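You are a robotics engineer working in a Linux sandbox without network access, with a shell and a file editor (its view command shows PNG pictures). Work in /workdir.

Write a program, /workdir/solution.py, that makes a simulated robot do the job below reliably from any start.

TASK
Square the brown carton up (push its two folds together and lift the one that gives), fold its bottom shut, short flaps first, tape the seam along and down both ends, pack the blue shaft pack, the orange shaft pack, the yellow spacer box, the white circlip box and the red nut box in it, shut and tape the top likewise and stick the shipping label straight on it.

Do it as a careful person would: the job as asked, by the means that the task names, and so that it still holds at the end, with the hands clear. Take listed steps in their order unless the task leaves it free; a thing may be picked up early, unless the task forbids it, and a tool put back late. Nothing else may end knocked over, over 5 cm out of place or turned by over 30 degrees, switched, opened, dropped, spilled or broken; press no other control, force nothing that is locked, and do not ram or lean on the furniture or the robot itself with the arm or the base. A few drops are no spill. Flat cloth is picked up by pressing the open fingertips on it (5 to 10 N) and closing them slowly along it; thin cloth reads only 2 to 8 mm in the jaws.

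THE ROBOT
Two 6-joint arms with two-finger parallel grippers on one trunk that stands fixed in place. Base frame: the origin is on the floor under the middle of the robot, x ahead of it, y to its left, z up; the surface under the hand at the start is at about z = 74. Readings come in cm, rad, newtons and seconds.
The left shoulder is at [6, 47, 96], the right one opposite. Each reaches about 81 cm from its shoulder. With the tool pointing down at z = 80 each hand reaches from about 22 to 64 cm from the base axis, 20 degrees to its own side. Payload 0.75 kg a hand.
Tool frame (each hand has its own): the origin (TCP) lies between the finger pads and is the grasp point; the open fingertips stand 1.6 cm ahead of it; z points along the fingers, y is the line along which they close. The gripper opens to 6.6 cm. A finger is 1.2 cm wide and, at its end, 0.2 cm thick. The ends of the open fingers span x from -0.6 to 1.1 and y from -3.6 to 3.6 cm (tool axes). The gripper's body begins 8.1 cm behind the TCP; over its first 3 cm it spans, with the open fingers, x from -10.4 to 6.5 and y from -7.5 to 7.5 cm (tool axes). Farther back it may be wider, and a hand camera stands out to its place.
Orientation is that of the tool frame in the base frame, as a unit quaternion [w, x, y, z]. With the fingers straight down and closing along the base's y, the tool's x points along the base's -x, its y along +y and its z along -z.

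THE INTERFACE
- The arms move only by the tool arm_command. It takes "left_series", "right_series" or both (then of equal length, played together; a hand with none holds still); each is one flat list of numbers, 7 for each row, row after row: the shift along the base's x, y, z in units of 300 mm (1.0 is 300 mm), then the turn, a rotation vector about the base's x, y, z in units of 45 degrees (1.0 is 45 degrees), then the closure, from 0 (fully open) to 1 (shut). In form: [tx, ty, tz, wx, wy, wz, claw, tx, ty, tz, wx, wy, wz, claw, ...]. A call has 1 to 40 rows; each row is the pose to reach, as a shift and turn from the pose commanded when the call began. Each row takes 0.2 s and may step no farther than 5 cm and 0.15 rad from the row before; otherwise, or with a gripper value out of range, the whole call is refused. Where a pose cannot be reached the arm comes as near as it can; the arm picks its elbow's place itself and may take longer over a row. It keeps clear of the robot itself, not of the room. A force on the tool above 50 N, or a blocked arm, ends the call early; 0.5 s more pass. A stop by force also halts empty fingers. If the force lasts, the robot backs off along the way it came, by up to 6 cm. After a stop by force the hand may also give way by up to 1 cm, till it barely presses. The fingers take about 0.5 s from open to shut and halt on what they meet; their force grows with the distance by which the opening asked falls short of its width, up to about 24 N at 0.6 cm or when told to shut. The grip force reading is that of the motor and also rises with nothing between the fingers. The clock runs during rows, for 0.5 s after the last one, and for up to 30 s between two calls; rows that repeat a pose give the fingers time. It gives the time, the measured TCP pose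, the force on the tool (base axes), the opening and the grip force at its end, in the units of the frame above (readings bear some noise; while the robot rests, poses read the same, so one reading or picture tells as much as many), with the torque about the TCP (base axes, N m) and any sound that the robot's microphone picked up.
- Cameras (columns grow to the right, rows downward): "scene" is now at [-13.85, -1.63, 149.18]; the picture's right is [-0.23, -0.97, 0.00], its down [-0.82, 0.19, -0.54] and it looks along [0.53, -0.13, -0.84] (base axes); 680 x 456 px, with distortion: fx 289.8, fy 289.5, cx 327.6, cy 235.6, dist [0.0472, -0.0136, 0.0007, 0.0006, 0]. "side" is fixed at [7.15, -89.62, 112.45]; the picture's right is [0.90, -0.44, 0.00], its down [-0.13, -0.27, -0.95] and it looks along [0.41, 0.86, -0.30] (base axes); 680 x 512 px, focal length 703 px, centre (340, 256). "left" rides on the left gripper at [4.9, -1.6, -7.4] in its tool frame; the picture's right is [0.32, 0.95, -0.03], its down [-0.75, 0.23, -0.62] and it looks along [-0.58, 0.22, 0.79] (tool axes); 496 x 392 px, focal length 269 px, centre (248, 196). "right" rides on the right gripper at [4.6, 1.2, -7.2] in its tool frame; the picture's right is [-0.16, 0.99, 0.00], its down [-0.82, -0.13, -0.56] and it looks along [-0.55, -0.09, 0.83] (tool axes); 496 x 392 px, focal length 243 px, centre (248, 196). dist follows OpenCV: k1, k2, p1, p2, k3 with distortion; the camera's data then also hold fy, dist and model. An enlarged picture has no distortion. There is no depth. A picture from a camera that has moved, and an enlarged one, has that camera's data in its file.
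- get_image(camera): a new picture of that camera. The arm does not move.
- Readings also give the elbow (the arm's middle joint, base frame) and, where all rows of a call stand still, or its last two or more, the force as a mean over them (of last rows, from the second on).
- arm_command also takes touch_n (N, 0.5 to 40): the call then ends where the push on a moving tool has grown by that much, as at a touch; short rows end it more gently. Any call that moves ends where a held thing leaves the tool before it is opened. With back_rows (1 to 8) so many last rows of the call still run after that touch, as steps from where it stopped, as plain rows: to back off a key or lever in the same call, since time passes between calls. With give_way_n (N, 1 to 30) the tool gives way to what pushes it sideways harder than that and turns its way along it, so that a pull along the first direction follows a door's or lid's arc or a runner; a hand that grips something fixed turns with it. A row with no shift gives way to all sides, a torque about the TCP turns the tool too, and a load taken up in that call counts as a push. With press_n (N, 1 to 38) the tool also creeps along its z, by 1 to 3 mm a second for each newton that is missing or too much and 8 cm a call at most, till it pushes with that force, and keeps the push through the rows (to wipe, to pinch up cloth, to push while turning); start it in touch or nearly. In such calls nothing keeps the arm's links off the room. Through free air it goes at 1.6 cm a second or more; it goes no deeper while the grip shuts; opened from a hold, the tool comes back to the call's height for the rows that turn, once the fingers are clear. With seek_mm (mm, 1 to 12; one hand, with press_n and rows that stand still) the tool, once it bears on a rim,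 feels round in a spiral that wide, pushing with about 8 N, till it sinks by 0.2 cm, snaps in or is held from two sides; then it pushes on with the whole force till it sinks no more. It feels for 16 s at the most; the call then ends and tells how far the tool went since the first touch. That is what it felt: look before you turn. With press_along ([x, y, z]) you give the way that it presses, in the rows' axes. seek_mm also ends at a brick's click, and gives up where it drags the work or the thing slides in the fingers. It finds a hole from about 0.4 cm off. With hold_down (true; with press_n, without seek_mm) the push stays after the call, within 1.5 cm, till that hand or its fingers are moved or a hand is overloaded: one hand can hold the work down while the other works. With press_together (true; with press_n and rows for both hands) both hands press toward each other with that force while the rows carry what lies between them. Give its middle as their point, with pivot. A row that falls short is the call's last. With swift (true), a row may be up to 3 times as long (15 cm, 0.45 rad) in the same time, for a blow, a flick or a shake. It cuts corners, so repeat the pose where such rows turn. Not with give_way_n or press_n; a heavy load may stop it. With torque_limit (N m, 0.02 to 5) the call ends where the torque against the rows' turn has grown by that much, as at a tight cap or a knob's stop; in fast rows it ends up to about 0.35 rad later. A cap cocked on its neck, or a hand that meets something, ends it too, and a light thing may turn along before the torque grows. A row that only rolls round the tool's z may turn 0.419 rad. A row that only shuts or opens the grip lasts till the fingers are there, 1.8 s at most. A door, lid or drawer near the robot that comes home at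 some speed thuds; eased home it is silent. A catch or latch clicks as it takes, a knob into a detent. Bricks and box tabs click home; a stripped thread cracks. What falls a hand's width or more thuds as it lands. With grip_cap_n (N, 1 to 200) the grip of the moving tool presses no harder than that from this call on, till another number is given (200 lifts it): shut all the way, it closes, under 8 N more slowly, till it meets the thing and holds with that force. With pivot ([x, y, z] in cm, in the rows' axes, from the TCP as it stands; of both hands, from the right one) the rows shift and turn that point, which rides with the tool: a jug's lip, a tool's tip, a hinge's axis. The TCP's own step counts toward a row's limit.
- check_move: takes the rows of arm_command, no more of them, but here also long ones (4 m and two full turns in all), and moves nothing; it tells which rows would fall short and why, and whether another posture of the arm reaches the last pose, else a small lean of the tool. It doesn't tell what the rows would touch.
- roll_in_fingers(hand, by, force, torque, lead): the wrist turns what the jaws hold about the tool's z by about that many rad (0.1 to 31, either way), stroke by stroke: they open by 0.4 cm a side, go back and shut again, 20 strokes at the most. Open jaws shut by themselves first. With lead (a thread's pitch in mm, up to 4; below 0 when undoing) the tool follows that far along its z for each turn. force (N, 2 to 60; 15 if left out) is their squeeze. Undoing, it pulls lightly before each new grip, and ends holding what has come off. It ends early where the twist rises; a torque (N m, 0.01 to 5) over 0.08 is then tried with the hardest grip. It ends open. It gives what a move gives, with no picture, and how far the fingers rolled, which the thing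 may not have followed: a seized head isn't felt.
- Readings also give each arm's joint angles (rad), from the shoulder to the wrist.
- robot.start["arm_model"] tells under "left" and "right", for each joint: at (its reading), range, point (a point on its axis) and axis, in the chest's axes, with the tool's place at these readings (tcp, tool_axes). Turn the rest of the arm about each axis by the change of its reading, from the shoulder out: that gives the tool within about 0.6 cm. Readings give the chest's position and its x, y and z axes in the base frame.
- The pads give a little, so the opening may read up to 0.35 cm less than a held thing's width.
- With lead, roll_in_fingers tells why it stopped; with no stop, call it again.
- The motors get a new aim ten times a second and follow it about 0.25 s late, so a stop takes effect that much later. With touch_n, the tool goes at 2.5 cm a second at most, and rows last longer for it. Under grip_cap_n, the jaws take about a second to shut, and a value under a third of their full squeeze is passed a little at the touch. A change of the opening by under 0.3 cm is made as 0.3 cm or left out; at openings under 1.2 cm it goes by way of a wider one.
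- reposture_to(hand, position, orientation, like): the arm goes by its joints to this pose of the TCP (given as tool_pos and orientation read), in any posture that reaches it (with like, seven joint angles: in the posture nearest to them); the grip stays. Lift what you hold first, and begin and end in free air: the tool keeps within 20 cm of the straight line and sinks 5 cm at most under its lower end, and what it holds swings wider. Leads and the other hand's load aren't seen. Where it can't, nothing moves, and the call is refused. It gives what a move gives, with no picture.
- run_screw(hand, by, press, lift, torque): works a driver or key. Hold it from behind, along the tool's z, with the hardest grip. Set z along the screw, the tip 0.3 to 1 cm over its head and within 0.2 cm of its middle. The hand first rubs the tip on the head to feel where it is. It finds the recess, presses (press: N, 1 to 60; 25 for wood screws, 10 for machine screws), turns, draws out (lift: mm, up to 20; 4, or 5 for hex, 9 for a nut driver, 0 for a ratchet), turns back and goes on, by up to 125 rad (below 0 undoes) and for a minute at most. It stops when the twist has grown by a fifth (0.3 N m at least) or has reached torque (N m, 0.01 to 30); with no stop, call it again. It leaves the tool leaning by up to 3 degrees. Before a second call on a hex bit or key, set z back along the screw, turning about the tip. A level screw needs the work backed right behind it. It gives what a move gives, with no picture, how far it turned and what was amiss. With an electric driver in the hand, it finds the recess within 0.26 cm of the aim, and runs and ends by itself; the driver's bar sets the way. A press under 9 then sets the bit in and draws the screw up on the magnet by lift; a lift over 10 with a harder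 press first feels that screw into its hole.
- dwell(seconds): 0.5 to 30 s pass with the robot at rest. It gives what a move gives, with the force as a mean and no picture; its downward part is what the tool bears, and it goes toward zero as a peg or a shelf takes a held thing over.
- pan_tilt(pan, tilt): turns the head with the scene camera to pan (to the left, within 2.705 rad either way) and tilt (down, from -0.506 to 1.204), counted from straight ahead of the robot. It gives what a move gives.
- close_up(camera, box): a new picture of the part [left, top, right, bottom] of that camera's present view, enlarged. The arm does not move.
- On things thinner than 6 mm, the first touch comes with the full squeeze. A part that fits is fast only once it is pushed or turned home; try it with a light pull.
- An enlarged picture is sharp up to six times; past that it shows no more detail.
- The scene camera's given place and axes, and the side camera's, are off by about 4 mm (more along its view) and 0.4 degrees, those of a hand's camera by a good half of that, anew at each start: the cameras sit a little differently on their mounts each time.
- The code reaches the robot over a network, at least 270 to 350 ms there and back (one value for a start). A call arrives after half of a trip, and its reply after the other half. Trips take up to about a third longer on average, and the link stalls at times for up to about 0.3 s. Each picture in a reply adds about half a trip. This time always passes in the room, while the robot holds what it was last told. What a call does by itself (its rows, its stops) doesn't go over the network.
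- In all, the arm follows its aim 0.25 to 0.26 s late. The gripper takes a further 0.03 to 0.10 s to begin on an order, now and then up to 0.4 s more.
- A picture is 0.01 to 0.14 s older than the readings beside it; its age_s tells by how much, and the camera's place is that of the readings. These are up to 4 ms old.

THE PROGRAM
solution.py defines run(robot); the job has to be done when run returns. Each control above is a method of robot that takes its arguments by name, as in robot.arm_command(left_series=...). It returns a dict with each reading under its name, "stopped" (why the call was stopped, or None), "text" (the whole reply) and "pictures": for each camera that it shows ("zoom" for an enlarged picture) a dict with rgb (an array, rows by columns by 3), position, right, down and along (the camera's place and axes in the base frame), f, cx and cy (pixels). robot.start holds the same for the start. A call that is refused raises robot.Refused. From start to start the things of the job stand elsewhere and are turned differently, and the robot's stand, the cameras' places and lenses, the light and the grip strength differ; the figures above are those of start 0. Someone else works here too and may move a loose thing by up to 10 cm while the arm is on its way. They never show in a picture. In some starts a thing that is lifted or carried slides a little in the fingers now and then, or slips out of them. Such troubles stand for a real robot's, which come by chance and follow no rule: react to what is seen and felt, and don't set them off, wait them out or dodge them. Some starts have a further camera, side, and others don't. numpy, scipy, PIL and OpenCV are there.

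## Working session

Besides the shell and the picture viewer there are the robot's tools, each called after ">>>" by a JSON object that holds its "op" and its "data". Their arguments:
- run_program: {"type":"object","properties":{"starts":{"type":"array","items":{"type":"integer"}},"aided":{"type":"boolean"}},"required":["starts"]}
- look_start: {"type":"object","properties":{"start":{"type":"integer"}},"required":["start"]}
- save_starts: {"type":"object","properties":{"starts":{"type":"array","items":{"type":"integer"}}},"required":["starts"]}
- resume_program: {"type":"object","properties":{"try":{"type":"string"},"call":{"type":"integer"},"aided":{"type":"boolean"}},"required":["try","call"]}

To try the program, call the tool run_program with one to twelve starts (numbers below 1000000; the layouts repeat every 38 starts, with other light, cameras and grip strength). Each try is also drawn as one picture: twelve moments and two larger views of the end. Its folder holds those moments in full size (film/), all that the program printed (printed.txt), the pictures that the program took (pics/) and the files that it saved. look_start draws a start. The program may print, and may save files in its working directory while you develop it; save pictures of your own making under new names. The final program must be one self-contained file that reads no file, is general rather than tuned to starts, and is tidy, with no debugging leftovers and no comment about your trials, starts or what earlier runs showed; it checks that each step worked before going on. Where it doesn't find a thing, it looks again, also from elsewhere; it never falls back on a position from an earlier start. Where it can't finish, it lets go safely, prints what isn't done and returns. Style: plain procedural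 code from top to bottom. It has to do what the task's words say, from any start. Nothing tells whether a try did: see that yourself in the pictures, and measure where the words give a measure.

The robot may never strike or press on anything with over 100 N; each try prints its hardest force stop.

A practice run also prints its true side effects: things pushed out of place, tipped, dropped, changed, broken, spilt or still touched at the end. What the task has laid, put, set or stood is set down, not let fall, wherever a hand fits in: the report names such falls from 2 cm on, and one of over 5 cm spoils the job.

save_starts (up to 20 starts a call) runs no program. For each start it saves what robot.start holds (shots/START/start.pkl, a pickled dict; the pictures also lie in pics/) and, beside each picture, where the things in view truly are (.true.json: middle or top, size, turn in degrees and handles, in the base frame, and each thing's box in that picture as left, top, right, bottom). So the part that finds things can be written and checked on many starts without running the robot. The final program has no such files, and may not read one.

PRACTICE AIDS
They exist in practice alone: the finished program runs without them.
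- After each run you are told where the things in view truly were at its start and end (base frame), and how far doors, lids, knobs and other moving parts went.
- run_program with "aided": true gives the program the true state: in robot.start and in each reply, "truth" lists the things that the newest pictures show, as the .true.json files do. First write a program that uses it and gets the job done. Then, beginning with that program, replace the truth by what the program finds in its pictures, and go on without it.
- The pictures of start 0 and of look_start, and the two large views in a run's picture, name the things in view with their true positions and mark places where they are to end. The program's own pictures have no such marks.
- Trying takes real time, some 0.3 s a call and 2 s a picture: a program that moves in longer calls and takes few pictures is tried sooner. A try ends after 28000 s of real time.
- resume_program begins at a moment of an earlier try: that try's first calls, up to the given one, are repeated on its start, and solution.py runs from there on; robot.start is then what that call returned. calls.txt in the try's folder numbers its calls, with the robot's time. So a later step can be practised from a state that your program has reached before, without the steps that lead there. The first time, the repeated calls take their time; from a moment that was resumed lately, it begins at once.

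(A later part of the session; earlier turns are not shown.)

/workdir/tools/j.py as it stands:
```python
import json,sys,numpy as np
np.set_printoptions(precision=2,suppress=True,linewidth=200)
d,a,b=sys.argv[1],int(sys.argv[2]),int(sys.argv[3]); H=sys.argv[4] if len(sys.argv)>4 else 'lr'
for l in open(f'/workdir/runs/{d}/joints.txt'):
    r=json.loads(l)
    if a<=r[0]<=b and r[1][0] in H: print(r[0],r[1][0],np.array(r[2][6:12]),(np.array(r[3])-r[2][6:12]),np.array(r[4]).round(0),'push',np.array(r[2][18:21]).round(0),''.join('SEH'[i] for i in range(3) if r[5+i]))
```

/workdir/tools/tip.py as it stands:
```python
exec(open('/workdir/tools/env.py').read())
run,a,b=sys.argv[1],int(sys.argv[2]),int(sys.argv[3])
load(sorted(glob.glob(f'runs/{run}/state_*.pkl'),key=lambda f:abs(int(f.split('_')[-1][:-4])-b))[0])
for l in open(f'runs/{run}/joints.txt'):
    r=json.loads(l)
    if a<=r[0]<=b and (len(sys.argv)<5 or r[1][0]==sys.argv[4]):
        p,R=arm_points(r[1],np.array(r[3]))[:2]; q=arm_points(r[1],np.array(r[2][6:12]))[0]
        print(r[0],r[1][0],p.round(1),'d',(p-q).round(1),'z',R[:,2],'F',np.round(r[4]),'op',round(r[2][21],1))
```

```bash
cd /workdir && cat prog/a_core.py
```

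```text
"""Squares a carton up, shuts and tapes its bottom, packs it, shuts and tapes its top, and labels it.

Lengths are in cm, forces in newtons and angles in degrees, but joint angles in rad.
A hand's pose is (point between the fingertips, tool axes as columns, opening).
A carton's axes are u (along it, toward the right arm), w (across it, away from the robot) and Z.
"""
import contextlib
import functools
import heapq
import itertools
import re

import cv2
import numpy as np
from scipy.optimize import least_squares
from scipy.spatial import cKDTree
from scipy.spatial.transform import Rotation

X, Y, Z = np.eye(3)
FLAT = np.array([1.0, 1.0, 0.0])
CUBE = np.array(list(itertools.product((-1.0, 1.0), repeat=3)))
HANDS = ("left", "right")
OTHER = {"left": "right", "right": "left"}
SIDE = {"left": 1.0, "right": -1.0}

link = {}     # the robot and its latest readings
arms = {}     # for each hand: where it was sent, how it is calibrated and what it holds
world = {}    # what has been found out about the workplace
things = {}   # where each thing was last seen, as a block: (middle, axes, half sizes)
solids = {}   # what the arms keep clear of: name -> list of blocks


class Trouble(Exception):
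    """A step did not work out."""


# ------------------------------------------------------------------ geometry

def unit(v):
    return np.asarray(v, float) / np.linalg.norm(v, axis=-1, keepdims=True)


def length(v):
    return np.linalg.norm(v, axis=-1)


def cos_sin(angle):
    return np.cos(np.radians(angle)), np.sin(np.radians(angle))


def matrix_of(rotation_vector):
    return Rotation.from_rotvec(rotation_vector).as_matrix()


def vector_of(rotation_matrix):
    return Rotation.from_matrix(rotation_matrix).as_rotvec()


def turn(axis, angle):
    return matrix_of(unit(axis) * np.radians(angle))


def angle_between(a, b):
    """Angle in rad between two sets of axes."""
    return np.arccos(np.clip(((a * b).sum((-1, -2)) - 1) / 2, -1, 1))


def heading(yaw):
    return np.array([*cos_sin(yaw), 0.0])


def yaw_of(direction):
    return np.degrees(np.arctan2(direction[1], direction[0]))


def corners_of(middle, axes, half):
    return middle + CUBE * half @ axes.T


def shift_between(block, other):
    """How far the corner of a block that moves most is from its place in the other."""
    return length(corners_of(*block) - corners_of(*other)).max()


def in_frame(frame, tip, fingers, opening):
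    """A pose that is given in the own frame of a thing."""
    return frame[0] + frame[1] @ tip, frame[1] @ fingers, opening


def lean(toward, angle):
    """Straight down, swung toward a level direction."""
    c, s = cos_sin(angle)
    return s * unit(toward) - c * Z


def tool(z, x=None, y=None):
    """Tool axes with the fingers along z and with x or y as near as can be to the one given."""
    z = unit(z)
    x = unit(np.cross(y, z) if x is None else x - z * (z @ x))
    return np.column_stack([x, np.cross(z, x), z])


# ------------------------------------------------------------------ the arms' model

UPPER_ARM, FOREARM, ELBOW_KINK = 30.59, 30.0, 0.196
TCP_TO_TIP = np.array([0.25, 0.0, 1.6])
WRIST_TO_TIP = TCP_TO_TIP + 19.97 * Z
FULL_OPENING = 6.6
JOINT_LOW = np.array([-3.054, -1.815, 0.58, -3.054, -1.832, -3.054])
JOINT_HIGH = np.array([3.054, 1.221, 3.0, 3.054, 2.199, 3.054])
JOINT_STIFFNESS = np.array([200.0, 250.0, 420.0, 110.0, 200.0, 20.0])
LOAD_FRICTION = np.array([0, 0.52, 0, 0, 0, 0])
AS_BUILT = np.zeros(11)   # a calibration: six joint offsets, the shoulder's shift and its tilt

# Balls (x, y, z from the fingertips, radius) that fill a finger and the rest of the left hand.
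FINGER_BALLS = np.array([[0, 0.2, -0.4, 0.45], [0, 0.6, -2.6, 1.0], [-0.2, 1.1, -5.2, 1.7], [-0.2, 1.2, -7.8, 2.2]])
HAND_BALLS = np.array([[x, y, -11.0, 1.35] for x in (-2.2, 1.8) for y in (-6.2, -4.1, -1.6, 1.6, 4.1, 6.2)] + [[-0.2, y, -11.0, 1.35] for y in (-6.2, 6.2)]
                      + [[4.6, -1.2, -9.6, 1.6], [-9.3, 0, -13.2, 3.0], [-4.5, 0, -15.5, 3.0],
                         [0, 0, -14.5, 3.3], [0, 0, -18.0, 3.3], [0, 0, -21.6, 3.5]])
FOREARM_BALLS = np.array([[0.22, 5.0], [0.45, 3.5], [0.65, 3.0], [0.82, 3.0], [1.0, 4.0]])   # share of the way to the elbow, radius


def shoulder(hand):
    return np.array([6.0, 47.0 * SIDE[hand], 96.0])


def joint_turn(axis, angles):
    i, j = (axis + 1) % 3, (axis + 2) % 3
    m = np.zeros(np.shape(angles) + (3, 3))
    m[..., axis, axis] = 1
    m[..., i, i] = m[..., j, j] = np.cos(angles)
    m[..., j, i] = np.sin(angles)
    m[..., i, j] = -m[..., j, i]
    return m


def arm_points(hand, joints, calibration=None):
    """Fingertip point, tool axes, wrist and elbow for one posture or for rows of postures."""
    cal = arms[hand]["calibration"] if calibration is None else calibration
    q = np.moveaxis(joints + cal[:6], -1, 0)
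    waist = matrix_of([cal[9], cal[10], 0]) @ joint_turn(2, -SIDE[hand] * q[0])
    elbow = shoulder(hand) + cal[6:9] + (waist @ joint_turn(1, q[1] + ELBOW_KINK))[..., 2] * UPPER_ARM
    forearm = waist @ joint_turn(1, q[1] + q[2])
    wrist = elbow + forearm[..., 2] * FOREARM
    axes = forearm @ joint_turn(2, -SIDE[hand] * q[3]) @ joint_turn(1, q[4]) @ joint_turn(2, -SIDE[hand] * q[5])
    return wrist + axes @ WRIST_TO_TIP, axes, wrist, elbow


def postures_for(hand, tips, axes):
    """Both wrist postures for each of n poses (n, 2, 6); too far a pose gives a straight elbow."""
    cal, sign = arms[hand]["calibration"], -SIDE[hand]
    base = matrix_of([cal[9], cal[10], 0])
    out = (tips - axes @ WRIST_TO_TIP - shoulder(hand) - cal[6:9]) @ base
    reach = np.clip(length(out), 1.0, UPPER_ARM + FOREARM - 1e-6)
    azimuth, slope = np.arctan2(out[:, 1], out[:, 0]), np.arctan2(length(out[:, :2]), out[:, 2])
    upper = slope - np.arccos((UPPER_ARM ** 2 + reach ** 2 - FOREARM ** 2) / (2 * UPPER_ARM * reach)) - ELBOW_KINK
    fore = slope + np.arccos((FOREARM ** 2 + reach ** 2 - UPPER_ARM ** 2) / (2 * FOREARM * reach))
    m = np.swapaxes(base @ joint_turn(2, azimuth) @ joint_turn(1, fore), 1, 2) @ axes
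    both = [[sign * azimuth, upper, fore - upper, sign * np.arctan2(flip * m[:, 1, 2], flip * m[:, 0, 2]),
             flip * np.arccos(np.clip(m[:, 2, 2], -1, 1)), sign * np.arctan2(flip * m[:, 2, 1], -flip * m[:, 2, 0])]
            for flip in (1, -1)]
    return (np.moveaxis(np.array(both), -1, 0) - cal[:6] + np.pi) % (2 * np.pi) - np.pi


def joint_margin(joints):
    return np.minimum(joints - JOINT_LOW, JOINT_HIGH - joints).min(-1)


def point_rates(hand, joints, offset):
    """A point that rides on the tool, and how far it goes per rad of each joint (n, 3, 6)."""
    tips, axes = arm_points(hand, joints[:, None] + 1e-5 * np.eye(7, 6))[:2]
    points = tips + axes @ offset
    return points[:, 6], np.swapaxes(points[:, :6] - points[:, 6:], 1, 2) / 1e-5


def arm_balls(hand, joints, opening, loaded=True):
    """Middles (n, k, 3) and radii (k) of balls that fill the hand, what it holds and the forearm."""
    tips, axes, wrist, elbow = arm_points(hand, joints)
    balls = np.vstack([FINGER_BALLS, FINGER_BALLS * [1, -1, 1, 1], HAND_BALLS * [1, SIDE[hand], 1, 1]] + [arms[hand]["load"]] * loaded)
    spread = np.outer(np.r_[[0.5] * 4, [-0.5] * 4, np.zeros(len(balls) - 8)], Y)
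    on_hand = tips[:, None] + (balls[:, :3] + np.reshape(opening, (-1, 1, 1)) * spread) @ np.swapaxes(axes, 1, 2)
    on_forearm = wrist[:, None] + FOREARM_BALLS[:, :1] * (elbow - wrist)[:, None]
    return np.concatenate([on_hand, on_forearm], 1), np.r_[balls[:, 3], FOREARM_BALLS[:, 1]]


def gaps_to(points, blocks):
    """For each block, how far each of the points is from it; below zero inside."""
    middles, axes, halves = (np.array(part, float) for part in zip(*blocks))
    beyond = np.abs(np.swapaxes(axes, 1, 2) @ (np.reshape(points, (-1, 3)).T - middles[..., None])) - halves[..., None]
    return np.sqrt((np.maximum(beyond, 0) ** 2).sum(1)) + np.minimum(beyond.max(1), 0)


def gap_to(points, blocks):
    """How far each point is from the nearest of the blocks."""
    return gaps_to(points, blocks).min(0).reshape(np.shape(points)[:-1]) if blocks else np.full(np.shape(points)[:-1], np.inf)


def all_but(*names):
    return [block for name in solids if name not in names for block in solids[name]]


def strength_to_spare(hand, tips, axes, weight):
    """How many kg cm more the shoulder could raise."""
    tips = tips - shoulder(hand)
    wrist = tips - axes @ WRIST_TO_TIP
    elbow_out = length(wrist * FLAT) / 2 - wrist[..., 2] * np.sqrt(np.abs((UPPER_ARM / length(wrist)) ** 2 - 0.25))
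    return 126 - 0.83 * elbow_out - length((0.89 * wrist + (0.36 + 0.136 * weight) * tips) * FLAT)


def clearance(hand, joints, opening, ignore=()):
    """For each posture, the least gap between the arm and the table, the robot and all solids."""
    points, radii = arm_balls(hand, joints, opening)
    x, y, z = np.moveaxis(points, -1, 0)
    platform = np.hypot(np.maximum(x - 18, 0), np.maximum(z - 83.5, 0))
    turrets = np.hypot(np.maximum(np.hypot(x - 6, np.abs(y) - 47) - 8.7, 0), np.maximum(z - 98, 0))
    gaps = [platform - 1.2, turrets - 1.2, gap_to(points, all_but(*ignore))]
    if "table" not in ignore:
        gaps.append(z - world["table"])
    if OTHER[hand] not in ignore:
        other = arms[OTHER[hand]]
        others, other_radii = arm_balls(OTHER[hand], other["joints"][None], other["opening"])
        squares = (points ** 2).sum(-1)[..., None] + (others[0] ** 2).sum(-1) - 2 * points @ others[0].T
        gaps.append((np.sqrt(np.abs(squares)) - other_radii).min(-1))
    return (np.min(gaps, 0) - radii).min(-1)


def strength_along(hand, joints):
    """The least strength that the shoulder has to spare wherever it rises on a way. Its friction helps it to hold and to lower far more."""
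    rising = joints[1:][np.diff(joints[:, 1]) < -0.002]
    return strength_to_spare(hand, *arm_points(hand, rising)[:2], arms[hand]["weight"]).min(initial=99)


# ------------------------------------------------------------------ talking to the robot

def ask(control, **arguments):
    try:
        reply = getattr(link["robot"], control)(**arguments)
    except link["robot"].Refused as refusal:
        note("REFUSED", control, str(refusal))  # dev
        raise Trouble(str(refusal)) from refusal
    dev_reply(control, reply)  # dev
    if "left_tool_pos" in reply:
        link["readings"] = {key: value for key, value in reply.items() if key.startswith(HANDS)}
    return reply


def reading(hand, name):
    return np.array(link["readings"][f"{hand}_{name}"], float)


def joints_now(hand):
    return np.delete(reading(hand, "joint angles"), 2)


def pose_now(hand):
    return arm_points(hand, joints_now(hand))[:2]


def pose_sent(hand):
    return (*arm_points(hand, arms[hand]["joints"])[:2], arms[hand]["opening"])


def held_up_by(hand):
    """How far a hand has stayed above the pose that it was sent to."""
    return pose_now(hand)[0][2] - pose_sent(hand)[0][2]


def as_command(hand, joints):
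    """The TCP pose that the robot has to be told in order to aim its motors at these joint angles."""
    tips, axes = arm_points(hand, joints, AS_BUILT)[:2]
    return tips - axes @ TCP_TO_TIP, axes


def joint_lag(hand, joints, way):
    """How far weight and friction leave each joint from its aim, by the way (-1 to 1) that it last turned."""
    levers = -point_rates(hand, np.atleast_2d(joints), -15 * Z)[1][:, 2].reshape(joints.shape)
    falling = [3.5, 4.2, 11.6, 5.7, 6.4, 3.3] + levers * [0, 0.86, 0.12, 1.3, 0.6, 0]
    rising = [-3.9, -9.3, -7.7, -4.4, -4.6, -4.3] + levers * [0, 0.27, 0.13, 1.2, 0.5, 0]
    return (falling * (1 - way) + rising * (1 + way)) / 2000


def restate_command(hand):
    """Makes the commanded pose known exactly, as it is not after a stop, and tells whether that worked."""
    arm = arms[hand]
    aim = arm["joints"] - joint_lag(hand, arm["joints"], arm["way"])
    point, axes = as_command(hand, aim)
    try:
        reply = ask("reposture_to", hand=hand, position=point.tolist(), like=np.insert(aim, 2, 0).tolist(),
                    orientation=np.roll(Rotation.from_matrix(axes).as_quat(), 1).tolist())
    except Trouble:
        return False
    arm.update(aim=aim, exact=True)
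    if reply["stopped"]:
        for each in HANDS:
            take_stock(each)
    return arm["exact"]


def take_stock(hand):
    """After a stop both arms are told to stay where they are."""
    joints, way = joints_now(hand), np.zeros(6)
    arms[hand].update(joints=joints, way=way, push=np.zeros(3), exact=False, aim=joints - joint_lag(hand, joints, way))


def between(rows, places):
    """Rows read off at fractional row numbers."""
    low = np.minimum(places.astype(int), len(rows) - 2)
    share = (places - low).reshape((-1,) + (1,) * (rows.ndim - 1))
    return rows[low] * (1 - share) + rows[low + 1] * share


def split_steps(sizes):
    """Fractional row numbers that cut each step into as many parts as its size asks for."""
    return np.concatenate([[0.0]] + [k + np.arange(1, n + 1) / n for k, n in enumerate(sizes.astype(int) + 1)])


def keep_point_straight(hand, joints, places):
    """In-between postures whose first three joints keep the hand's working point on its straight line."""
    offset = arms[hand]["working point"]
    wanted = between(point_rates(hand, joints, offset)[0], places)
    joints = between(joints, places)
    for _ in range(5):
        points, rates = point_rates(hand, joints, offset)
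        rates_t = np.swapaxes(rates[..., :3], 1, 2)
        joints[:, :3] += np.linalg.solve(rates_t @ rates[..., :3] + np.eye(3), rates_t @ (wanted - points)[..., None])[..., 0]
    return joints


def motor_rows(hand, joints, openings, push):
    """Rows of: motor aims, joints, ways of turning, push and opening."""
    arm = arms[hand]
    ways = [arm["way"]]
    for change in np.diff(joints, axis=0):
        ways.append(np.clip(ways[-1] + change / 0.003, -1, 1))
    pushes = np.linspace(arm["push"], arm["push"] if push is None else push, len(joints))
    torques = arm["weight"] * point_rates(hand, joints, arm["weight point"])[1][:, 2] * (1 - LOAD_FRICTION * ways)
    torques += np.einsum("ni,nij->nj", pushes, point_rates(hand, joints, arm["working point"])[1])
    bend = torques / 100 / JOINT_STIFFNESS
    return np.column_stack([joints - joint_lag(hand, joints, np.array(ways)) + bend, joints, ways, pushes, openings])


def as_series(hand, rows):
    """Motor rows as the robot wants them: shifts and turns from the present command, and closures."""
    (point, start), (points, axes) = as_command(hand, arms[hand]["aim"]), as_command(hand, rows[:, :6])
    return np.column_stack([(points - point) / 30, vector_of(axes @ start.T) / (np.pi / 4), np.clip(1 - rows[:, 21] / FULL_OPENING, 0, 1)])


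def follow(paths, push=None, **options):
    """Takes the arms along {hand: (rows of joints, openings)}, which begin where they stand.

    push is {hand: force}: what the hand is to exert by the end, and from then on.
    """
    places = split_steps(np.max([np.abs(np.diff(joints, axis=0)).max(1) for joints, _ in paths.values()], 0) / 0.13)
    rows = {hand: motor_rows(hand, keep_point_straight(hand, joints, places), between(openings, places), (push or {}).get(hand))
            for hand, (joints, openings) in paths.items()}
    sizes = []
    for hand in paths:
        rows[hand][0, :6] = arms[hand]["aim"]
        points, axes = as_command(hand, rows[hand][:, :6])
        sizes += [length(np.diff(points, axis=0)) / 4.6, angle_between(axes[1:], axes[:-1]) / 0.14]
    places = split_steps(np.max(sizes, 0))[1:]
    rows = {hand: between(rows[hand], places) for hand in paths}
    done = 0
    while done < len(places):
        tables = {hand: as_series(hand, rows[hand][done:done + 40]) for hand in paths}
        within_half_turn = np.all([length(table[:, 3:6]) < 3.7 for table in tables.values()], 0)
        count = int(np.append(within_half_turn, False).argmin())
        reply = ask("arm_command", **{f"{hand}_series": tables[hand][:count].ravel().tolist() for hand in paths}, **options)
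        stop = reply["stopped"] or " ".join(re.findall(r"\w+ hand out of reach.*", reply["text"]))
        nearest = sum(np.abs(rows[hand][done:done + count, 6:12] - joints_now(hand)).sum(1) for hand in paths).argmin()
        count = min([count] + [max(int(row), nearest + 1) for row in re.findall(r"in row (\d+)", stop)])
        done += count
        for hand in paths:
            row = rows[hand][done - 1]
            arms[hand].update(aim=row[:6], joints=row[6:12], way=row[12:18], push=row[18:21], opening=row[21])
            dev_moved(hand, row, stop, options)  # dev
        if stop:
            return go_on_after(stop, {hand: rows[hand][done - 1:] for hand in paths}, options)
    for hand in paths:
        note_wrist_posture(hand)


def note_wrist_posture(hand):
    """A wrist may come out of its stretched posture on the other side than planned."""
    arm, astray = arms[hand], (joints_now(hand) - arms[hand]["joints"]) * [0, 0, 0, 1, 0, 1]
    if abs(astray[3]) > np.pi / 2:
        note("FLIPPED", hand)  # dev
        arm.update({key: arm[key] * [1, 1, 1, 1, -1, 1] + np.pi * np.sign(astray) for key in ("joints", "aim")})


def go_on_after(stop, rows, options):
    """Takes up the remaining rows after a harmless stop: a wrist hangs in its stretched posture, or a flap has left the fingers.

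    After any other, only a hand that had no part in it takes up its push again.
    """
    named, sent = [hand for hand in HANDS if f"{hand} hand" in stop], {hand: dict(arms[hand]) for hand in HANDS}
    if "out of reach" in stop:
        failed = reset = [hand for hand in named if abs(joints_now(hand)[4]) > 0.15 or not restate_command(hand)]
    else:
        failed, reset = [hand for hand in named if "left the tool" not in stop or arms[hand]["holds"]], HANDS
    for hand in reset:
        take_stock(hand)
    if resumed := [hand for hand in reset if not failed or hand not in (*rows, *failed)]:
        follow({hand: (np.array([arms[hand]["joints"], sent[hand]["joints"]]), np.full(2, sent[hand]["opening"])) for hand in resumed},
               {hand: sent[hand]["push"] for hand in resumed})
    if failed:
        raise Trouble(stop)
    if paths := {hand: (rest[:, 6:12], rest[:, 21]) for hand, rest in rows.items() if len(rest) > 1}:
        follow(paths, {hand: rest[-1, 18:21] for hand, rest in rows.items()}, **options)


# ------------------------------------------------------------------ moving

def waypoints(routes, step=2.0, swing=7.0):
    """Cuts {hand: poses} into equally many short steps: {hand: (points, axes, openings)}."""
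    counts = [max(max(length(poses[k + 1][0] - poses[k][0]) / step, np.degrees(angle_between(poses[k + 1][1], poses[k][1])) / swing)
                  for poses in routes.values()) for k in range(len(next(iter(routes.values()))) - 1)]
    places = split_steps(np.array(counts) * 0.999)
    low = np.minimum(places.astype(int), len(counts) - 1)
    cut = {}
    for hand, poses in routes.items():
        points, axes, openings = (np.array(part, float) for part in zip(*poses))
        turns = vector_of(axes[1:] @ np.swapaxes(axes[:-1], 1, 2))
        cut[hand] = (between(points, places), matrix_of(turns[low] * (places - low)[:, None]) @ axes[low], between(openings, places))
    return cut


def joint_path(hand, points, axes, start=None, slack=6.0):
    """The smoothest rows of joints through the waypoints, or None.

    The wrist may change over to its other posture where that turns the tool off its course by less than slack.
    """
    options = postures_for(hand, points, axes)
    margins = joint_margin(options)
    unfit = np.where(margins < 0.015, np.inf, np.maximum(0.15 - margins, 0))
    if np.isinf(unfit[1:].min(1)).any():
        return None
    before, after = options[:-1, :, None], options[1:, None]
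    halfway = arm_points(hand, (before + after) / 2)[1]
    off = np.degrees(angle_between(halfway, axes[:-1, None, None]) + angle_between(halfway, axes[1:, None, None])
                     - angle_between(axes[:-1], axes[1:])[:, None, None]) / 2
    steps = np.where(off > slack, np.inf, np.abs(after - before).sum(-1) + 0.2 * off)
    if start is None:
        total = unfit[0] + 0.2 * np.abs(options[0] - arms[hand]["joints"]).sum(-1)
    else:
        total = np.where(np.arange(2) == np.abs(options[0] - start).sum(-1).argmin(), 0.0, np.inf)
    came_from = []
    for k in range(len(steps)):
        sums = total[:, None] + steps[k]
        came_from.append(sums.argmin(0))
        total = sums.min(0) + unfit[k + 1]
    if np.isinf(total.min()):
        return None
    choices = [total.argmin()]
    for origin in came_from[::-1]:
        choices.append(origin[choices[-1]])
    joints = options[np.arange(len(options)), choices[::-1]]
    if start is not None:
        joints[0] = start
    return joints


def room_along(hand, poses, ignore=(), slack=6.0):
    """The least gap that the arm would have, to things or to its joints' ends, on straight lines through the poses; -99 if it cannot follow them."""
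    points, axes, openings = waypoints({hand: poses + poses[-1:]}, 3.0, 10.0)[hand]
    joints = joint_path(hand, points, axes, slack=slack)
    return -99.0 if joints is None else np.minimum(clearance(hand, joints, openings, ignore), 12 * joint_margin(joints) - 0.5).min()


def most_room(hand, options, route, ignore=(), enough=1.5):
    """The first of the options whose route(*option) leaves the arm enough room, or else the one that leaves most: (room, option)."""
    rooms = []
    for option in options:
        rooms.append((room_along(hand, route(*option), ignore), option))
        if rooms[-1][0] >= enough:
            break
    return max(rooms, key=lambda pair: pair[0])


def roomiest(hand, options, route, ignore=()):
    room, option = most_room(hand, options, route, ignore)
    note("roomiest", hand, room, option)  # dev
    if room < -1:
        raise Trouble(f"the {hand} hand has no room")
    return option


def eased_path(hand, points, axes, start, slack):
    """Rows of joints through the waypoints. Where the arm does not quite reach, the tool leans or rolls by a few degrees."""
    across = unit(np.cross(points - shoulder(hand), Z))
    eased = np.array([matrix_of(np.radians(angle) * axis) @ axes
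                      for angle in sorted(np.arange(-8, 8.1, 0.5), key=abs) for axis in (across, axes[..., 2])])
    margins = np.array([joint_margin(postures_for(hand, points, each)) for each in eased])
    for leeway, postures in itertools.product((slack, 2.5 * slack), ([0, 1], [0], [1])):
        least = np.argmax(margins[..., postures].max(-1) > 0.02, 0)
        joints = joint_path(hand, points, eased[least, np.arange(len(points))], start, leeway)
        if joints is not None:
            if leeway > slack or least[1:].any(): note("EASED", hand, leeway, postures, least.max() / 8)  # dev
            return joints
    dev_unreachable(hand, (points, axes))  # dev
    raise Trouble(f"the {hand} arm does not reach")


def move(step=2.0, swing=7.0, hold=0, slack=6.0, push=None, options=None, **goals):
    """Straight moves of one hand or both through lists of poses, step cm and swing degrees to a row at most."""
    routes = {hand: [pose_sent(hand)] + poses for hand, poses in goals.items()}
    longest = max(map(len, routes.values())) + hold
    cut = waypoints({hand: poses + poses[-1:] * (longest - len(poses)) for hand, poses in routes.items()}, step, swing)
    paths = {hand: (eased_path(hand, points, axes, arms[hand]["joints"], slack), openings) for hand, (points, axes, openings) in cut.items()}
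    follow(paths, push, **(options or {}))


def shifted(hand, shift, opening=None):
    """The pose that a hand was sent to, shifted."""
    point, axes, present = pose_sent(hand)
    return point + shift, axes, present if opening is None else opening


def withdraw(hand, far):
    """Moves a hand up and out, by the way that leaves it most room."""
    back = -pose_sent(hand)[1][:, 2]
    ways = [unit(way) for way in (back + Z, Z, back + 0.2 * Z, Z + 0.5 * X, Z + unit(shoulder(hand) - pose_sent(hand)[0]))]
    way = max(ways, key=lambda way: sum(min(room_along(hand, [shifted(hand, gone * way)]), gone / 2) for gone in np.linspace(1, far, 4)))
    move(step=1, **{hand: [shifted(hand, far * way)]})


def set_jaws(opening, hands, squeeze=200):
    rows = 5 if squeeze < 24 else 3
    move(hold=rows, options={"grip_cap_n": squeeze}, **{hand: [shifted(hand, 0, opening)] for hand in hands})


def exert(**pushes):
    """Lets hands that touch something push on it with these forces."""
    move(hold=4, push=pushes, **{hand: [pose_sent(hand)] for hand in pushes})


def joint_line(corners, step):
    corners = np.array(corners)
    return between(corners, split_steps(np.abs(np.diff(corners, axis=0) * [1.5, 1.5, 1.2, 1, 1, 1]).max(1) / step))


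def raised(hand, joints, up, back):
    """A posture with the wrist higher and nearer to the shoulder, and the hand turned much as before."""
    tip, axes, wrist, _ = arm_points(hand, joints)
    options = postures_for(hand, (tip + up * Z - back * unit((wrist - shoulder(hand)) * FLAT))[None], axes[None])[0]
    return np.clip(options[np.abs(options - joints).sum(1).argmin()], JOINT_LOW + 0.05, JOINT_HIGH - 0.05)


def free_way(hand, goal, opening):
    """Rows of joints through free air to a posture, by way of one or two higher ones where something is in between."""
    start, chance = arms[hand]["joints"], np.random.default_rng(0)
    ends, candidates = clearance(hand, np.array([start, goal]), opening), [[start, goal]]
    for size in np.linspace(6, 30, 150):
        first, second = (raised(hand, end, *chance.uniform([0, -0.3], 1) * size) for end in (start, goal))
        middle = raised(hand, start + (goal - start) * chance.uniform(0, 1, 6), *chance.uniform([0, -0.5], 1) * size)
        candidates += [[start, middle, goal], [start, first, second, goal], [start, first, middle, second, goal]]
    candidates.sort(key=lambda corners: np.abs(np.diff(corners, axis=0)).max(1).sum())

    def keeps_clear(joints):
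        gone = np.r_[0, np.cumsum(np.abs(np.diff(joints, axis=0)).max(1))]
        near_ends = np.minimum(ends[0] + 4 * gone, ends[1] + 4 * (gone[-1] - gone))
        return (clearance(hand, joints, opening) >= np.minimum(wanted, near_ends - dip)).all()

    for wanted, dip, strength in ((2.4, 0.2, 0), (1.2, 0.2, -3), (0.6, 0.9, -5.4)):
        for corners in candidates:
            joints = joint_line(corners, 0.12)
            if keeps_clear(joints) and keeps_clear(joint_line(corners, 0.025)) and (not arms[hand]["weight"] or strength_along(hand, joints) > strength):
                gaps, strides = clearance(hand, joints, opening), length(np.diff(arm_points(hand, joints)[0], axis=0))
                return between(joints, split_steps(strides / np.maximum(np.minimum(gaps[:-1], gaps[1:]) / 2, 1.5)))
    note("no way", hand, start, goal, ends)  # dev
    raise Trouble(f"the {hand} arm finds no free way")


def travel_to_posture(hand, goal, opening):
    """Goes through free air to a posture; once more if the wrist has ended the other way round."""
    arm = arms[hand]
    for _ in range(3):
        if np.allclose(arm["joints"], goal, atol=1e-3) and np.isclose(arm["opening"], opening):
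            return
        if not arm["exact"] and clearance(hand, arm["joints"][None], arm["opening"])[0] > 2.5:
            restate_command(hand)
        joints = free_way(hand, goal, max(opening, arm["opening"]))
        follow({hand: (joints, np.interp(np.arange(len(joints)), [0, min(4, len(joints) - 1)], [arm["opening"], opening]))})
        if not arm["exact"] or np.abs(joints_now(hand) - arm["joints"]).max() > (0.5 if arm["weight"] else 0.07):
            restate_command(hand)


def travel(hand, poses, slack=6.0):
    """Goes through free air to the first pose, in a posture from which the others can be followed."""
    points, axes, _ = waypoints({hand: poses + poses[-1:]}, 3.0, 10.0)[hand]
    travel_to_posture(hand, eased_path(hand, points, axes, None, slack)[0], poses[0][2])


def park(hand):
    """Takes an arm out of the scene camera's view of the table."""
    travel_to_posture(hand, np.array([-0.25, -0.5, 1.75, 0.0, 1.3, 0.0]), arms[hand]["opening"])


def let_go_of_load(hand):
    arms[hand].update({"holds": None, "load": np.zeros((0, 4)), "working point": np.zeros(3), "weight point": np.zeros(3), "weight": 0.0})


def wake_up(robot):
    for table in (link, arms, world, things, solids):
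        table.clear()
    link.update(robot=robot, readings={key: value for key, value in robot.start.items() if key.startswith(HANDS)})
    world.update({"table": 74.0, "table felt": False, "camera": np.zeros(6), "casts": {}, "packed": {}, "corner angle": 2.0,
                  "upper flaps": OPEN, "lower flaps": OPEN, "weights": dict(LIKELY_WEIGHTS)})
    for hand in HANDS:
        arms[hand] = {"calibration": AS_BUILT, "opening": FULL_OPENING}
        let_go_of_load(hand)
        take_stock(hand)
        restate_command(hand)
    for hand in HANDS:
        park(hand)
```

```bash
cd /workdir && sed -n 57,160p runs/120_start62/log.txt | cut -c1-220
```

```text
232 CKPT squaring the carton up t 478.60 cpu 61.99
233 carton fit [  42.2    -7.6  -114.43    1.53    0.01] 1.00 0.68
233  carton (36.50 -19.50 74.40) -114.00 0  {}
233 roomiest 1.84 (30 40) -1.66 25 -99.00 0 inf
233 roomiest 1.56 (25 0) 0.53 25 1.57 2 inf
233 roomiest left 1.82 (17 3 -5 0)
233 roomiest right 8.30 (17 21 9 0)
236 carton fit [  42.17   -7.59 -114.43    1.69   -0.01] 1.00 0.55
236  carton (36.50 -19.50 74.40) -114.00 0  {backwall:178.0 leftwall:2.0}
237 drag {left:0 right:0.30} ([ 0.3 -0.9  6.1] [-5.4 -3.4 20.4])
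238 dragging l p [36.33 -8.28 75.4 ] dp [-0.08 -0.01  0.03] dR [-0.  -0.3 -0.4] F [ 3.9 -6.8 15.7] w 3.96
238 dragging r p [ 41.59 -30.32  75.87] dp [-0.12  0.12  0.2 ] dR [ 0.1 -0.  -0.1] F [ 4.4  1.4 -1.5] w 4.04
253 carton fit [  42.3    -2.92 -107.29    1.48   -0.03] 1.00 0.78
253  carton (38.10 -15.40 74.40) -107.00 0  {}
253 roomiest 2.04 (20 20) 0.82 25 1.13 2 inf
257 carton fit [  42.26   -2.9  -107.29    1.54   -0.04] 1.00 0.75
257  carton (38.10 -15.40 74.40) -107.00 0  {backwall:178.0 leftwall:2.0}
258 touch -0.20 -0.13 -0.74
259 push 15 -0.17 -0.72 (0.55 -0.54)
261 carton fit [  42.77   -2.91 -108.23    7.96    2.72] 0.97 0.71
261  carton (38.40 -15.30 75.20) -108.00 3  {backwall:173.2 leftwall:6.8 rightB:-9.8}
276 carton fit [  42.8    -2.95 -107.9     1.      0.16] 1.00 0.79
276  carton (38.50 -15.30 74.40) -108.00 0  {}
276 roomiest 1.84 (20 20) 0.79 25 0.85 2 inf
280 carton fit [  42.78   -2.94 -107.9     1.14    0.12] 1.00 0.76
280  carton (38.50 -15.30 74.40) -108.00 0  {backwall:178.0 leftwall:2.0}
281 ! (stopped in row 7 (right hand): the force on the tool passed its limit at 72 N (the readings are from after the stop); the commanded pose is now the measured one)
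281 TROUBLE stopped in row 7 (right hand): the force on the tool passed its limit at 72 N (the readings are from after the stop); the commanded pose is now the measured one (square_up:1430 take_folds:1376 move:510 follow
281 CKPT trouble t 598.90 cpu 71.78
298 carton fit [  42.8    -2.94 -107.91    1.02    0.15] 1.00 0.79
298  carton (38.50 -15.30 74.40) -108.00 0  {}
298 roomiest 1.84 (20 20) 0.79 25 0.85 2 inf
302 carton fit [  42.79   -2.94 -107.91    1.13    0.13] 1.00 0.76
302  carton (38.50 -15.30 74.40) -108.00 0  {backwall:178.0 leftwall:2.0}
303 touch -0.20 -0.18 -0.74
304 push 15 -0.14 -0.75 (0.41 -0.35)
306 carton fit [  42.89   -2.9  -107.65   16.79   -0.22] 1.00 0.73
306  carton (38.60 -15.30 74.40) -107.00 0  {backwall:163.4 leftwall:16.6}
309 forked l p [42.35 -3.43 74.98] dp [-0.17  0.37 -0.58] dR [ 0.8  0.4 -0.3] F [-0.3  1.3  1. ] w 0.0
309 forked r p [ 33.77 -25.75  90.36] dp [0.47 0.04 0.37] dR [ 0.4 -0.9 -0.9] F [-2.3 -7.5  9.3] w 6.6
310 carton fit [  42.49   -4.19 -113.15   98.08    0.35] 0.98 0.71
310  carton (37.00 -15.80 74.80) -111.00 2  {backwall:81.8 leftwall:98.2 rightwall:98.2}
313 carton fit [  41.82   -3.48 -111.17   97.1    -0.47] 1.00 0.81
313  carton (36.80 -15.60 74.40) -111.00 0  {backwall:83.4 rightwall:96.6}
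316 over carton (34.50 -15.30 74.40) -107.00 0  {backwall:45.0 rightwall:135.0}
316 over r p [ 34.31 -17.25  85.69] dp [0.04 0.13 0.09] dR [0.2 0.2 0.2] F [-6.6 -8.1  8.4] w 6.58
329 carton fit [  38.67   -3.09 -107.3    91.12   -1.05] 0.95 0.75
329  carton (34.40 -15.50 74.40) -107.00 0  {}
329 CKPT standing it on its top t 719.90 cpu 83.06
329 roomiest left 1.72 (43 16)
329 roomiest right 0.37 (37 10)
332 carton fit [  38.66   -3.19 -107.46   91.58   -1.35] 0.80 0.60
332  carton (34.40 -15.50 74.40) -107.00 0  {}
334 pinch l p [30.3   1.09 83.69] dp [ 0.11 -0.25  0.03] dR [-0.5  0.  -0.1] F [-3.4  4.4  2.8] w 0.26
334 pinch r p [ 21.28 -26.9   84.46] dp [-0.   -0.01 -0.1 ] dR [0.1 0.  0.3] F [-0.3 -0.8  2.7] w 0.26
336 carried l p [35.84 10.94 98.22] dp [-0.06 -0.11 -0.16] dR [ 0.4  0.2 -0.1] F [-15.9  10.5  -5.6] w 0.24
336 carried r p [ 36.74 -18.41  98.25] dp [-0.06  0.14 -0.24] dR [ 0.1 -0.4 -0. ] F [-12.9  -5.6  -2.9] w 0.26
337  carton (26.90 -3.70 88.40) -90.00 89  {leftB:-13.9 rightB:-9.4}
341 carton fit [ 35.48  -4.16 -89.21  89.54   0.    -0.6    2.52  -2.84] 0.97 0.89
341  carton (26.90 -3.80 87.30) -89.00 90  {frontB:-30.1 leftB:-3.2}
341 CKPT laying the tape gun ready t 758.70 cpu 84.24
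342 spotted red tape gun scene 0.97 0.97 [ 40.89 -64.84  77.07] 4.40
342 slide gun 1 0 9 3.23
342 roomiest slide 1.96 (20 0)
345 spotted red tape gun right 0.98 0.84 [ 40.75 -64.64  77.07] 5.00 err [-0.34  0.12 -0.07] -0.00
347 spotted red tape gun right 0.96 0.73 [ 40.75 -64.73  77.07] 4.70 err [-0.34  0.03 -0.07] -0.30
349 grip red tape gun r p [ 36.91 -66.8   75.45] dp [-0.26 -0.04 -0.21] dR [0.1 0.1 0. ] F [ 1.5 -0.6  4.1] w 2.17
354 CKPT bringing the carton to the taping place t 792.40 cpu 84.86
354 roomiest left 2.66 (-5 16)
354 roomiest right 8.89 (-5 10)
357 carton fit [ 35.5   -4.18 -89.21  89.62   0.    -0.22   2.96  -2.78] 0.96 0.80
357  carton (26.90 -3.80 87.30) -89.00 90  {frontB:-30.1 leftB:-3.2}
359 pinch l p [35.06 10.75 96.88] dp [-0.2  -0.13  0.  ] dR [-0.2  0.1 -0.3] F [ 1.3 -1.7  7.3] w 0.24
359 pinch r p [ 35.64 -18.5   96.81] dp [-0.04  0.21 -0.18] dR [ 0.2  0.2 -0.1] F [-0.8 -1.4  3.7] w 0.26
361 carried l p [28.17 -5.02 98.28] dp [-0.17  0.04 -0.09] dR [ 0.2 -0.  -0.1] F [-4.6 14.1 -5.6] w 0.24
361 carried r p [ 46.14 -28.22  98.36] dp [-0.22  0.32 -0.13] dR [0.2 0.1 0.3] F [-11.9  -2.4  -5.4] w 0.24
362  carton (30.70 -21.60 88.70) -52.00 90  {frontB:-30.1 leftB:-14.2 rightB:-9.9}
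366 carton fit [ 37.38 -16.7  -52.74  89.66   1.41  -0.18   2.76  -2.78] 0.82 0.62
366  carton (30.60 -21.40 87.30) -52.00 90  {frontB:-30.1 leftB:-3.6}
366 CKPT shutting and taping its bottom t 815.80 cpu 85.75
367 carton fit [ 37.38 -16.7  -52.75  89.63   1.43  -0.18   2.73  -2.78] 0.82 0.62
367  carton (30.60 -21.40 87.30) -52.00 90  {frontB:-30.1 leftB:-3.6}
370 carton fit [ 37.37 -16.7  -52.73  89.45   1.47  -0.48   2.75  -0.39] 0.82 0.69
370  carton (30.60 -21.40 87.30) -52.00 90  {frontB:-30.1 leftB:-3.6}
373 shorts carton (30.70 -21.50 87.30) -52.00 90  {frontB:-30.0 leftB:103.8 rightB:109.0}
373 creased l p [32.15 -9.91 91.9 ] dp [ 0.07 -0.18  0.79] dR [-0.8 -0.5 -0.5] F [-0.1 -2.6  6.4] w 5.65
373 creased r p [ 42.67 -23.53  91.32] dp [-0.01  0.15  0.21] dR [ 0.1 -0.3  0. ] F [3.7 2.5 6.7] w 5.62
377 carton fit [ 37.52 -16.91 -52.33  88.9    7.08  44.95   2.07  55.  ] 0.79 0.78
377  carton (30.80 -21.50 87.30) -52.00 90  {frontB:-30.0 leftB:54.3 rightB:57.0}
380 rolled l p [34.18 -8.64 95.09] dp [-1.42 -0.5  -0.25] dR [-1.7  3.2  0.3] F [-7.1 11.3 18.4] w 6.4
380 rolled r p [ 39.27 -24.87  95.07] dp [ 0.13  0.38 -0.26] dR [ 0.7 -0.6  0.4] F [-3.2  0.4 17.9] w 6.38
381  carton (28.60 -22.30 87.20) -57.00 90  {backB:35.7 frontB:-30.2 leftB:94.6 rightB:93.9}
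382 ! (stopped in row 11 (left hand): the held thing left the tool; the commanded pose is now the measured one)
383 ! (stopped in row 1 (right hand): the held thing left the tool; the commanded pose is now the measured one)
385 closed l p [34.51 -7.94 93.35] dp [-0.25 -0.14 -0.07] dR [-0.7  0.8  0.4] F [ 1.2 -4.4 16.6] w 1.96
385 closed r p [ 39.9  -25.38  93.23] dp [-0.36  0.64 -0.19] dR [-0.1  0.9  0.5] F [-4.7  6.1 15.7] w 2.07
386 carton fit [ 36.24 -17.58 -60.01  92.93  68.06  90.    72.44  90.  ] 0.66 0.50
386  carton (28.90 -21.80 87.30) -59.00 90  {backB:71.3 backwall:87.7 frontB:-30.1 leftB:92.7 leftwall:92.3 rightB:93.8 rightwall:92.3}
387 carton fit [ 36.27 -17.59 -60.24  93.03  72.6   90.    72.62  90.  ] 0.71 0.54
387  carton (28.90 -21.80 87.30) -59.00 90  {backB:71.3 backwall:87.7 frontB:-30.1 leftB:92.7 leftwall:92.3 rightB:93.8}
388 carton fit [ 36.23 -17.58 -60.13  93.09  68.68  89.99  72.17  90.  ] 0.66 0.50
388  carton (28.90 -21.80 87.30) -59.00 90  {backB:71.3 backwall:87.7 frontB:-30.1 leftB:92.7 leftwall:92.3 rightB:93.8 rightwall:92.3}
388 CKPT  t 868.50 cpu 91.54
391 carton fit [ 36.15 -17.58 -60.59  92.83  11.25  84.21  73.64  90.  ] 0.73 0.57
```

```bash
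cd /workdir && python3 tools/j.py 120_start62 256 260 r; python3 tools/j.py 120_start62 279 283 r; python3 tools/j.py 120_start62 301 305 r; python3 tools/tip.py 120_start62 256 260 r; python3 tools/tip.py 120_start62 279 283 r; python3 tools/tip.py 120_start62 301 305 r; ls runs/120_start62/pics | sed -n 1,200p | tr '\n' ' '
```

```text
256 r [-0.32  0.17  2.62  0.94  0.54 -2.45] [-0.   -0.    0.01  0.01 -0.   -0.01] [3. 0. 3.] push [0. 0. 0.] E
258 r [-0.25  0.26  2.62  1.11  0.47 -2.58] [-0.02  0.    0.01 -0.   -0.01  0.01] [-15. -14.  20.] push [0. 0. 0.] E
259 r [-0.25  0.26  2.62  1.11  0.47 -2.58] [-0.01  0.    0.01 -0.   -0.01  0.01] [-21. -27.  21.] push [ 4. 14.  0.] E
260 r [-0.24  0.09  2.61  0.88  0.57 -2.3 ] [-0.    0.01  0.   -0.02 -0.01  0.02] [ -8. -16. -13.] push [ 4. 14.  0.] E
279 r [-0.31  0.18  2.62  0.97  0.53 -2.47] [-0.    0.    0.    0.01 -0.   -0.01] [ 3. -1.  4.] push [0. 0. 0.] E
281 r [-0.25  0.28  2.62  1.15  0.46 -2.61] [-0.07 -0.01  0.01 -0.06  0.01 -0.  ] [-5.  0.  8.] push [0. 0. 0.] SE
283 r [-0.31  0.27  2.63  1.1   0.47 -2.61] [ 0.  0.  0.  0.  0. -0.] [-2. -1.  6.] push [0. 0. 0.] 
301 r [-0.31  0.17  2.62  0.95  0.53 -2.46] [-0.   -0.    0.   -0.01  0.    0.01] [ 4. -1.  3.] push [0. 0. 0.] E
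303 r [-0.25  0.27  2.62  1.14  0.47 -2.59] [-0.01  0.    0.   -0.01 -0.    0.01] [-11.  -8.  15.] push [0. 0. 0.] E
304 r [-0.25  0.27  2.62  1.14  0.47 -2.59] [-0.01  0.    0.   -0.01 -0.01  0.  ] [-15. -20.  15.] push [ 5. 14.  0.] E
305 r [-0.23  0.1   2.62  0.9   0.56 -2.3 ] [ 0.    0.   -0.   -0.01  0.   -0.  ] [ -6. -11.  -6.] push [ 5. 14.  0.] E
256 r [ 28.9 -45.3  76.8] d [-0.2  0.  -0. ] z [ 0.13  0.4  -0.91] F [3. 0. 3.] op 3.3
258 r [ 29.  -44.4  74.6] d [-0.5 -0.5 -0.2] z [ 0.12  0.4  -0.91] F [-15. -14.  20.] op 3.3
259 r [ 29.1 -44.4  74.6] d [-0.4 -0.4 -0.2] z [ 0.12  0.39 -0.91] F [-21. -27.  21.] op 3.3
260 r [ 29.2 -43.9  78.2] d [-0.4 -0.2 -0.4] z [ 0.11  0.39 -0.91] F [ -8. -16. -13.] op 3.3
279 r [ 29.  -45.2  76.4] d [-0.2  0.  -0.1] z [ 0.13  0.4  -0.91] F [ 3. -1.  4.] op 3.3
281 r [ 28.9 -45.3  74.5] d [-0.7 -1.5  0.1] z [ 0.13  0.4  -0.91] F [-5.  0.  8.] op 3.3
283 r [ 28.9 -45.3  74.6] d [-0.  0.  0.] z [ 0.13  0.4  -0.91] F [-2. -1.  6.] op 3.3
301 r [ 29.1 -45.3  76.7] d [-0.1 -0.1 -0. ] z [ 0.13  0.4  -0.91] F [ 4. -1.  3.] op 3.3
303 r [ 29.3 -44.2  74.6] d [-0.3 -0.3 -0.1] z [ 0.13  0.4  -0.91] F [-11.  -8.  15.] op 3.3
304 r [ 29.3 -44.2  74.6] d [-0.2 -0.3 -0.1] z [ 0.13  0.4  -0.91] F [-15. -20.  15.] op 3.3
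305 r [ 29.7 -43.6  78.4] d [ 0.  -0.  -0.1] z [ 0.13  0.4  -0.91] F [ -6. -11.  -6.] op 3.3
000_left.json 000_left.png 000_right.json 000_right.png 000_scene.json 000_scene.png 000_side.json 000_side.png 007_scene.json 007_scene.png 008_zoom.json 008_zoom.png 009_zoom.json 009_zoom.png 010_zoom.json 010_zoom.png 011_zoom.json 011_zoom.png 013_zoom.json 013_zoom.png 014_zoom.json 014_zoom.png 015_zoom.json 015_zoom.png 018_scene.json 018_scene.png 019_zoom.json 019_zoom.png 020_zoom.json 020_zoom.png 021_zoom.json 021_zoom.png 022_zoom.json 022_zoom.png 024_zoom.json 024_zoom.png 025_zoom.json 025_zoom.png 026_zoom.json 026_zoom.png 030_left.json 030_left.png 032_left.json 032_left.png 035_left.json 035_left.png 037_left.json 037_left.png 040_right.json 040_right.png 042_right.json 042_right.png 045_right.json 045_right.png 048_right.json 048_right.png 054_scene.json 054_scene.png 055_zoom.json 055_zoom.png 056_zoom.json 056_zoom.png 057_zoom.json 057_zoom.png 058_zoom.json 058_zoom.png 060_zoom.json 060_zoom.png 061_zoom.json 061_zoom.png 063_zoom.json 063_zoom.png 064_zoom.json 064_zoom.png 065_zoom.json 065_zoom.png 066_zoom.json 066_zoom.png 067_zoom.json 067_zoom.png 069_scene.json 069_scene.png 071_zoom.json 071_zoom.png 074_zoom.json 074_zoom.png 076_zoom.json 076_zoom.png 079_zoom.json 079_zoom.png 081_zoom.json 081_zoom.png 083_zoom.json 083_zoom.png 086_zoom.json 086_zoom.png 088_zoom.json 088_zoom.png 091_zoom.json 091_zoom.png 093_zoom.json 093_zoom.png 095_zoom.json 095_zoom.png 098_zoom.json 098_zoom.png 100_zoom.json 100_zoom.png 102_zoom.json 102_zoom.png 105_zoom.json 105_zoom.png 107_zoom.json 107_zoom.png 109_zoom.json 109_zoom.png 111_zoom.json 111_zoom.png 114_zoom.json 114_zoom.png 116_zoom.json 116_zoom.png 119_zoom.json 119_zoom.png 121_zoom.json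 121_zoom.png 123_zoom.json 123_zoom.png 125_zoom.json 125_zoom.png 129_zoom.json 129_zoom.png 131_zoom.json 131_zoom.png 133_zoom.json 133_zoom.png 136_zoom.json 136_zoom.png 138_zoom.json 138_zoom.png 140_zoom.json 140_zoom.png 142_zoom.json 142_zoom.png 145_zoom.json 145_zoom.png 147_zoom.json 147_zoom.png 150_zoom.json 150_zoom.png 152_zoom.json 152_zoom.png 154_zoom.json 154_zoom.png 157_zoom.json 157_zoom.png 159_zoom.json 159_zoom.png 161_zoom.json 161_zoom.png 163_zoom.json 163_zoom.png 166_zoom.json 166_zoom.png 168_zoom.json 168_zoom.png 173_zoom.json 173_zoom.png 175_zoom.json 175_zoom.png 177_zoom.json 177_zoom.png 179_zoom.json 179_zoom.png 183_zoom.json 183_zoom.png 185_zoom.json 185_zoom.png 188_zoom.json 188_zoom.png 196_zoom.json 196_zoom.png 197_zoom.json 197_zoom.png 198_zoom.json 198_zoom.png 199_zoom.json 199_zoom.png 200_zoom.json 200_zoom.png 201_zoom.json 201_zoom.png 202_zoom.json 202_zoom.png 203_zoom.json 203_zoom.png 204_zoom.json 204_zoom.png 205_zoom.json 205_zoom.png 
```

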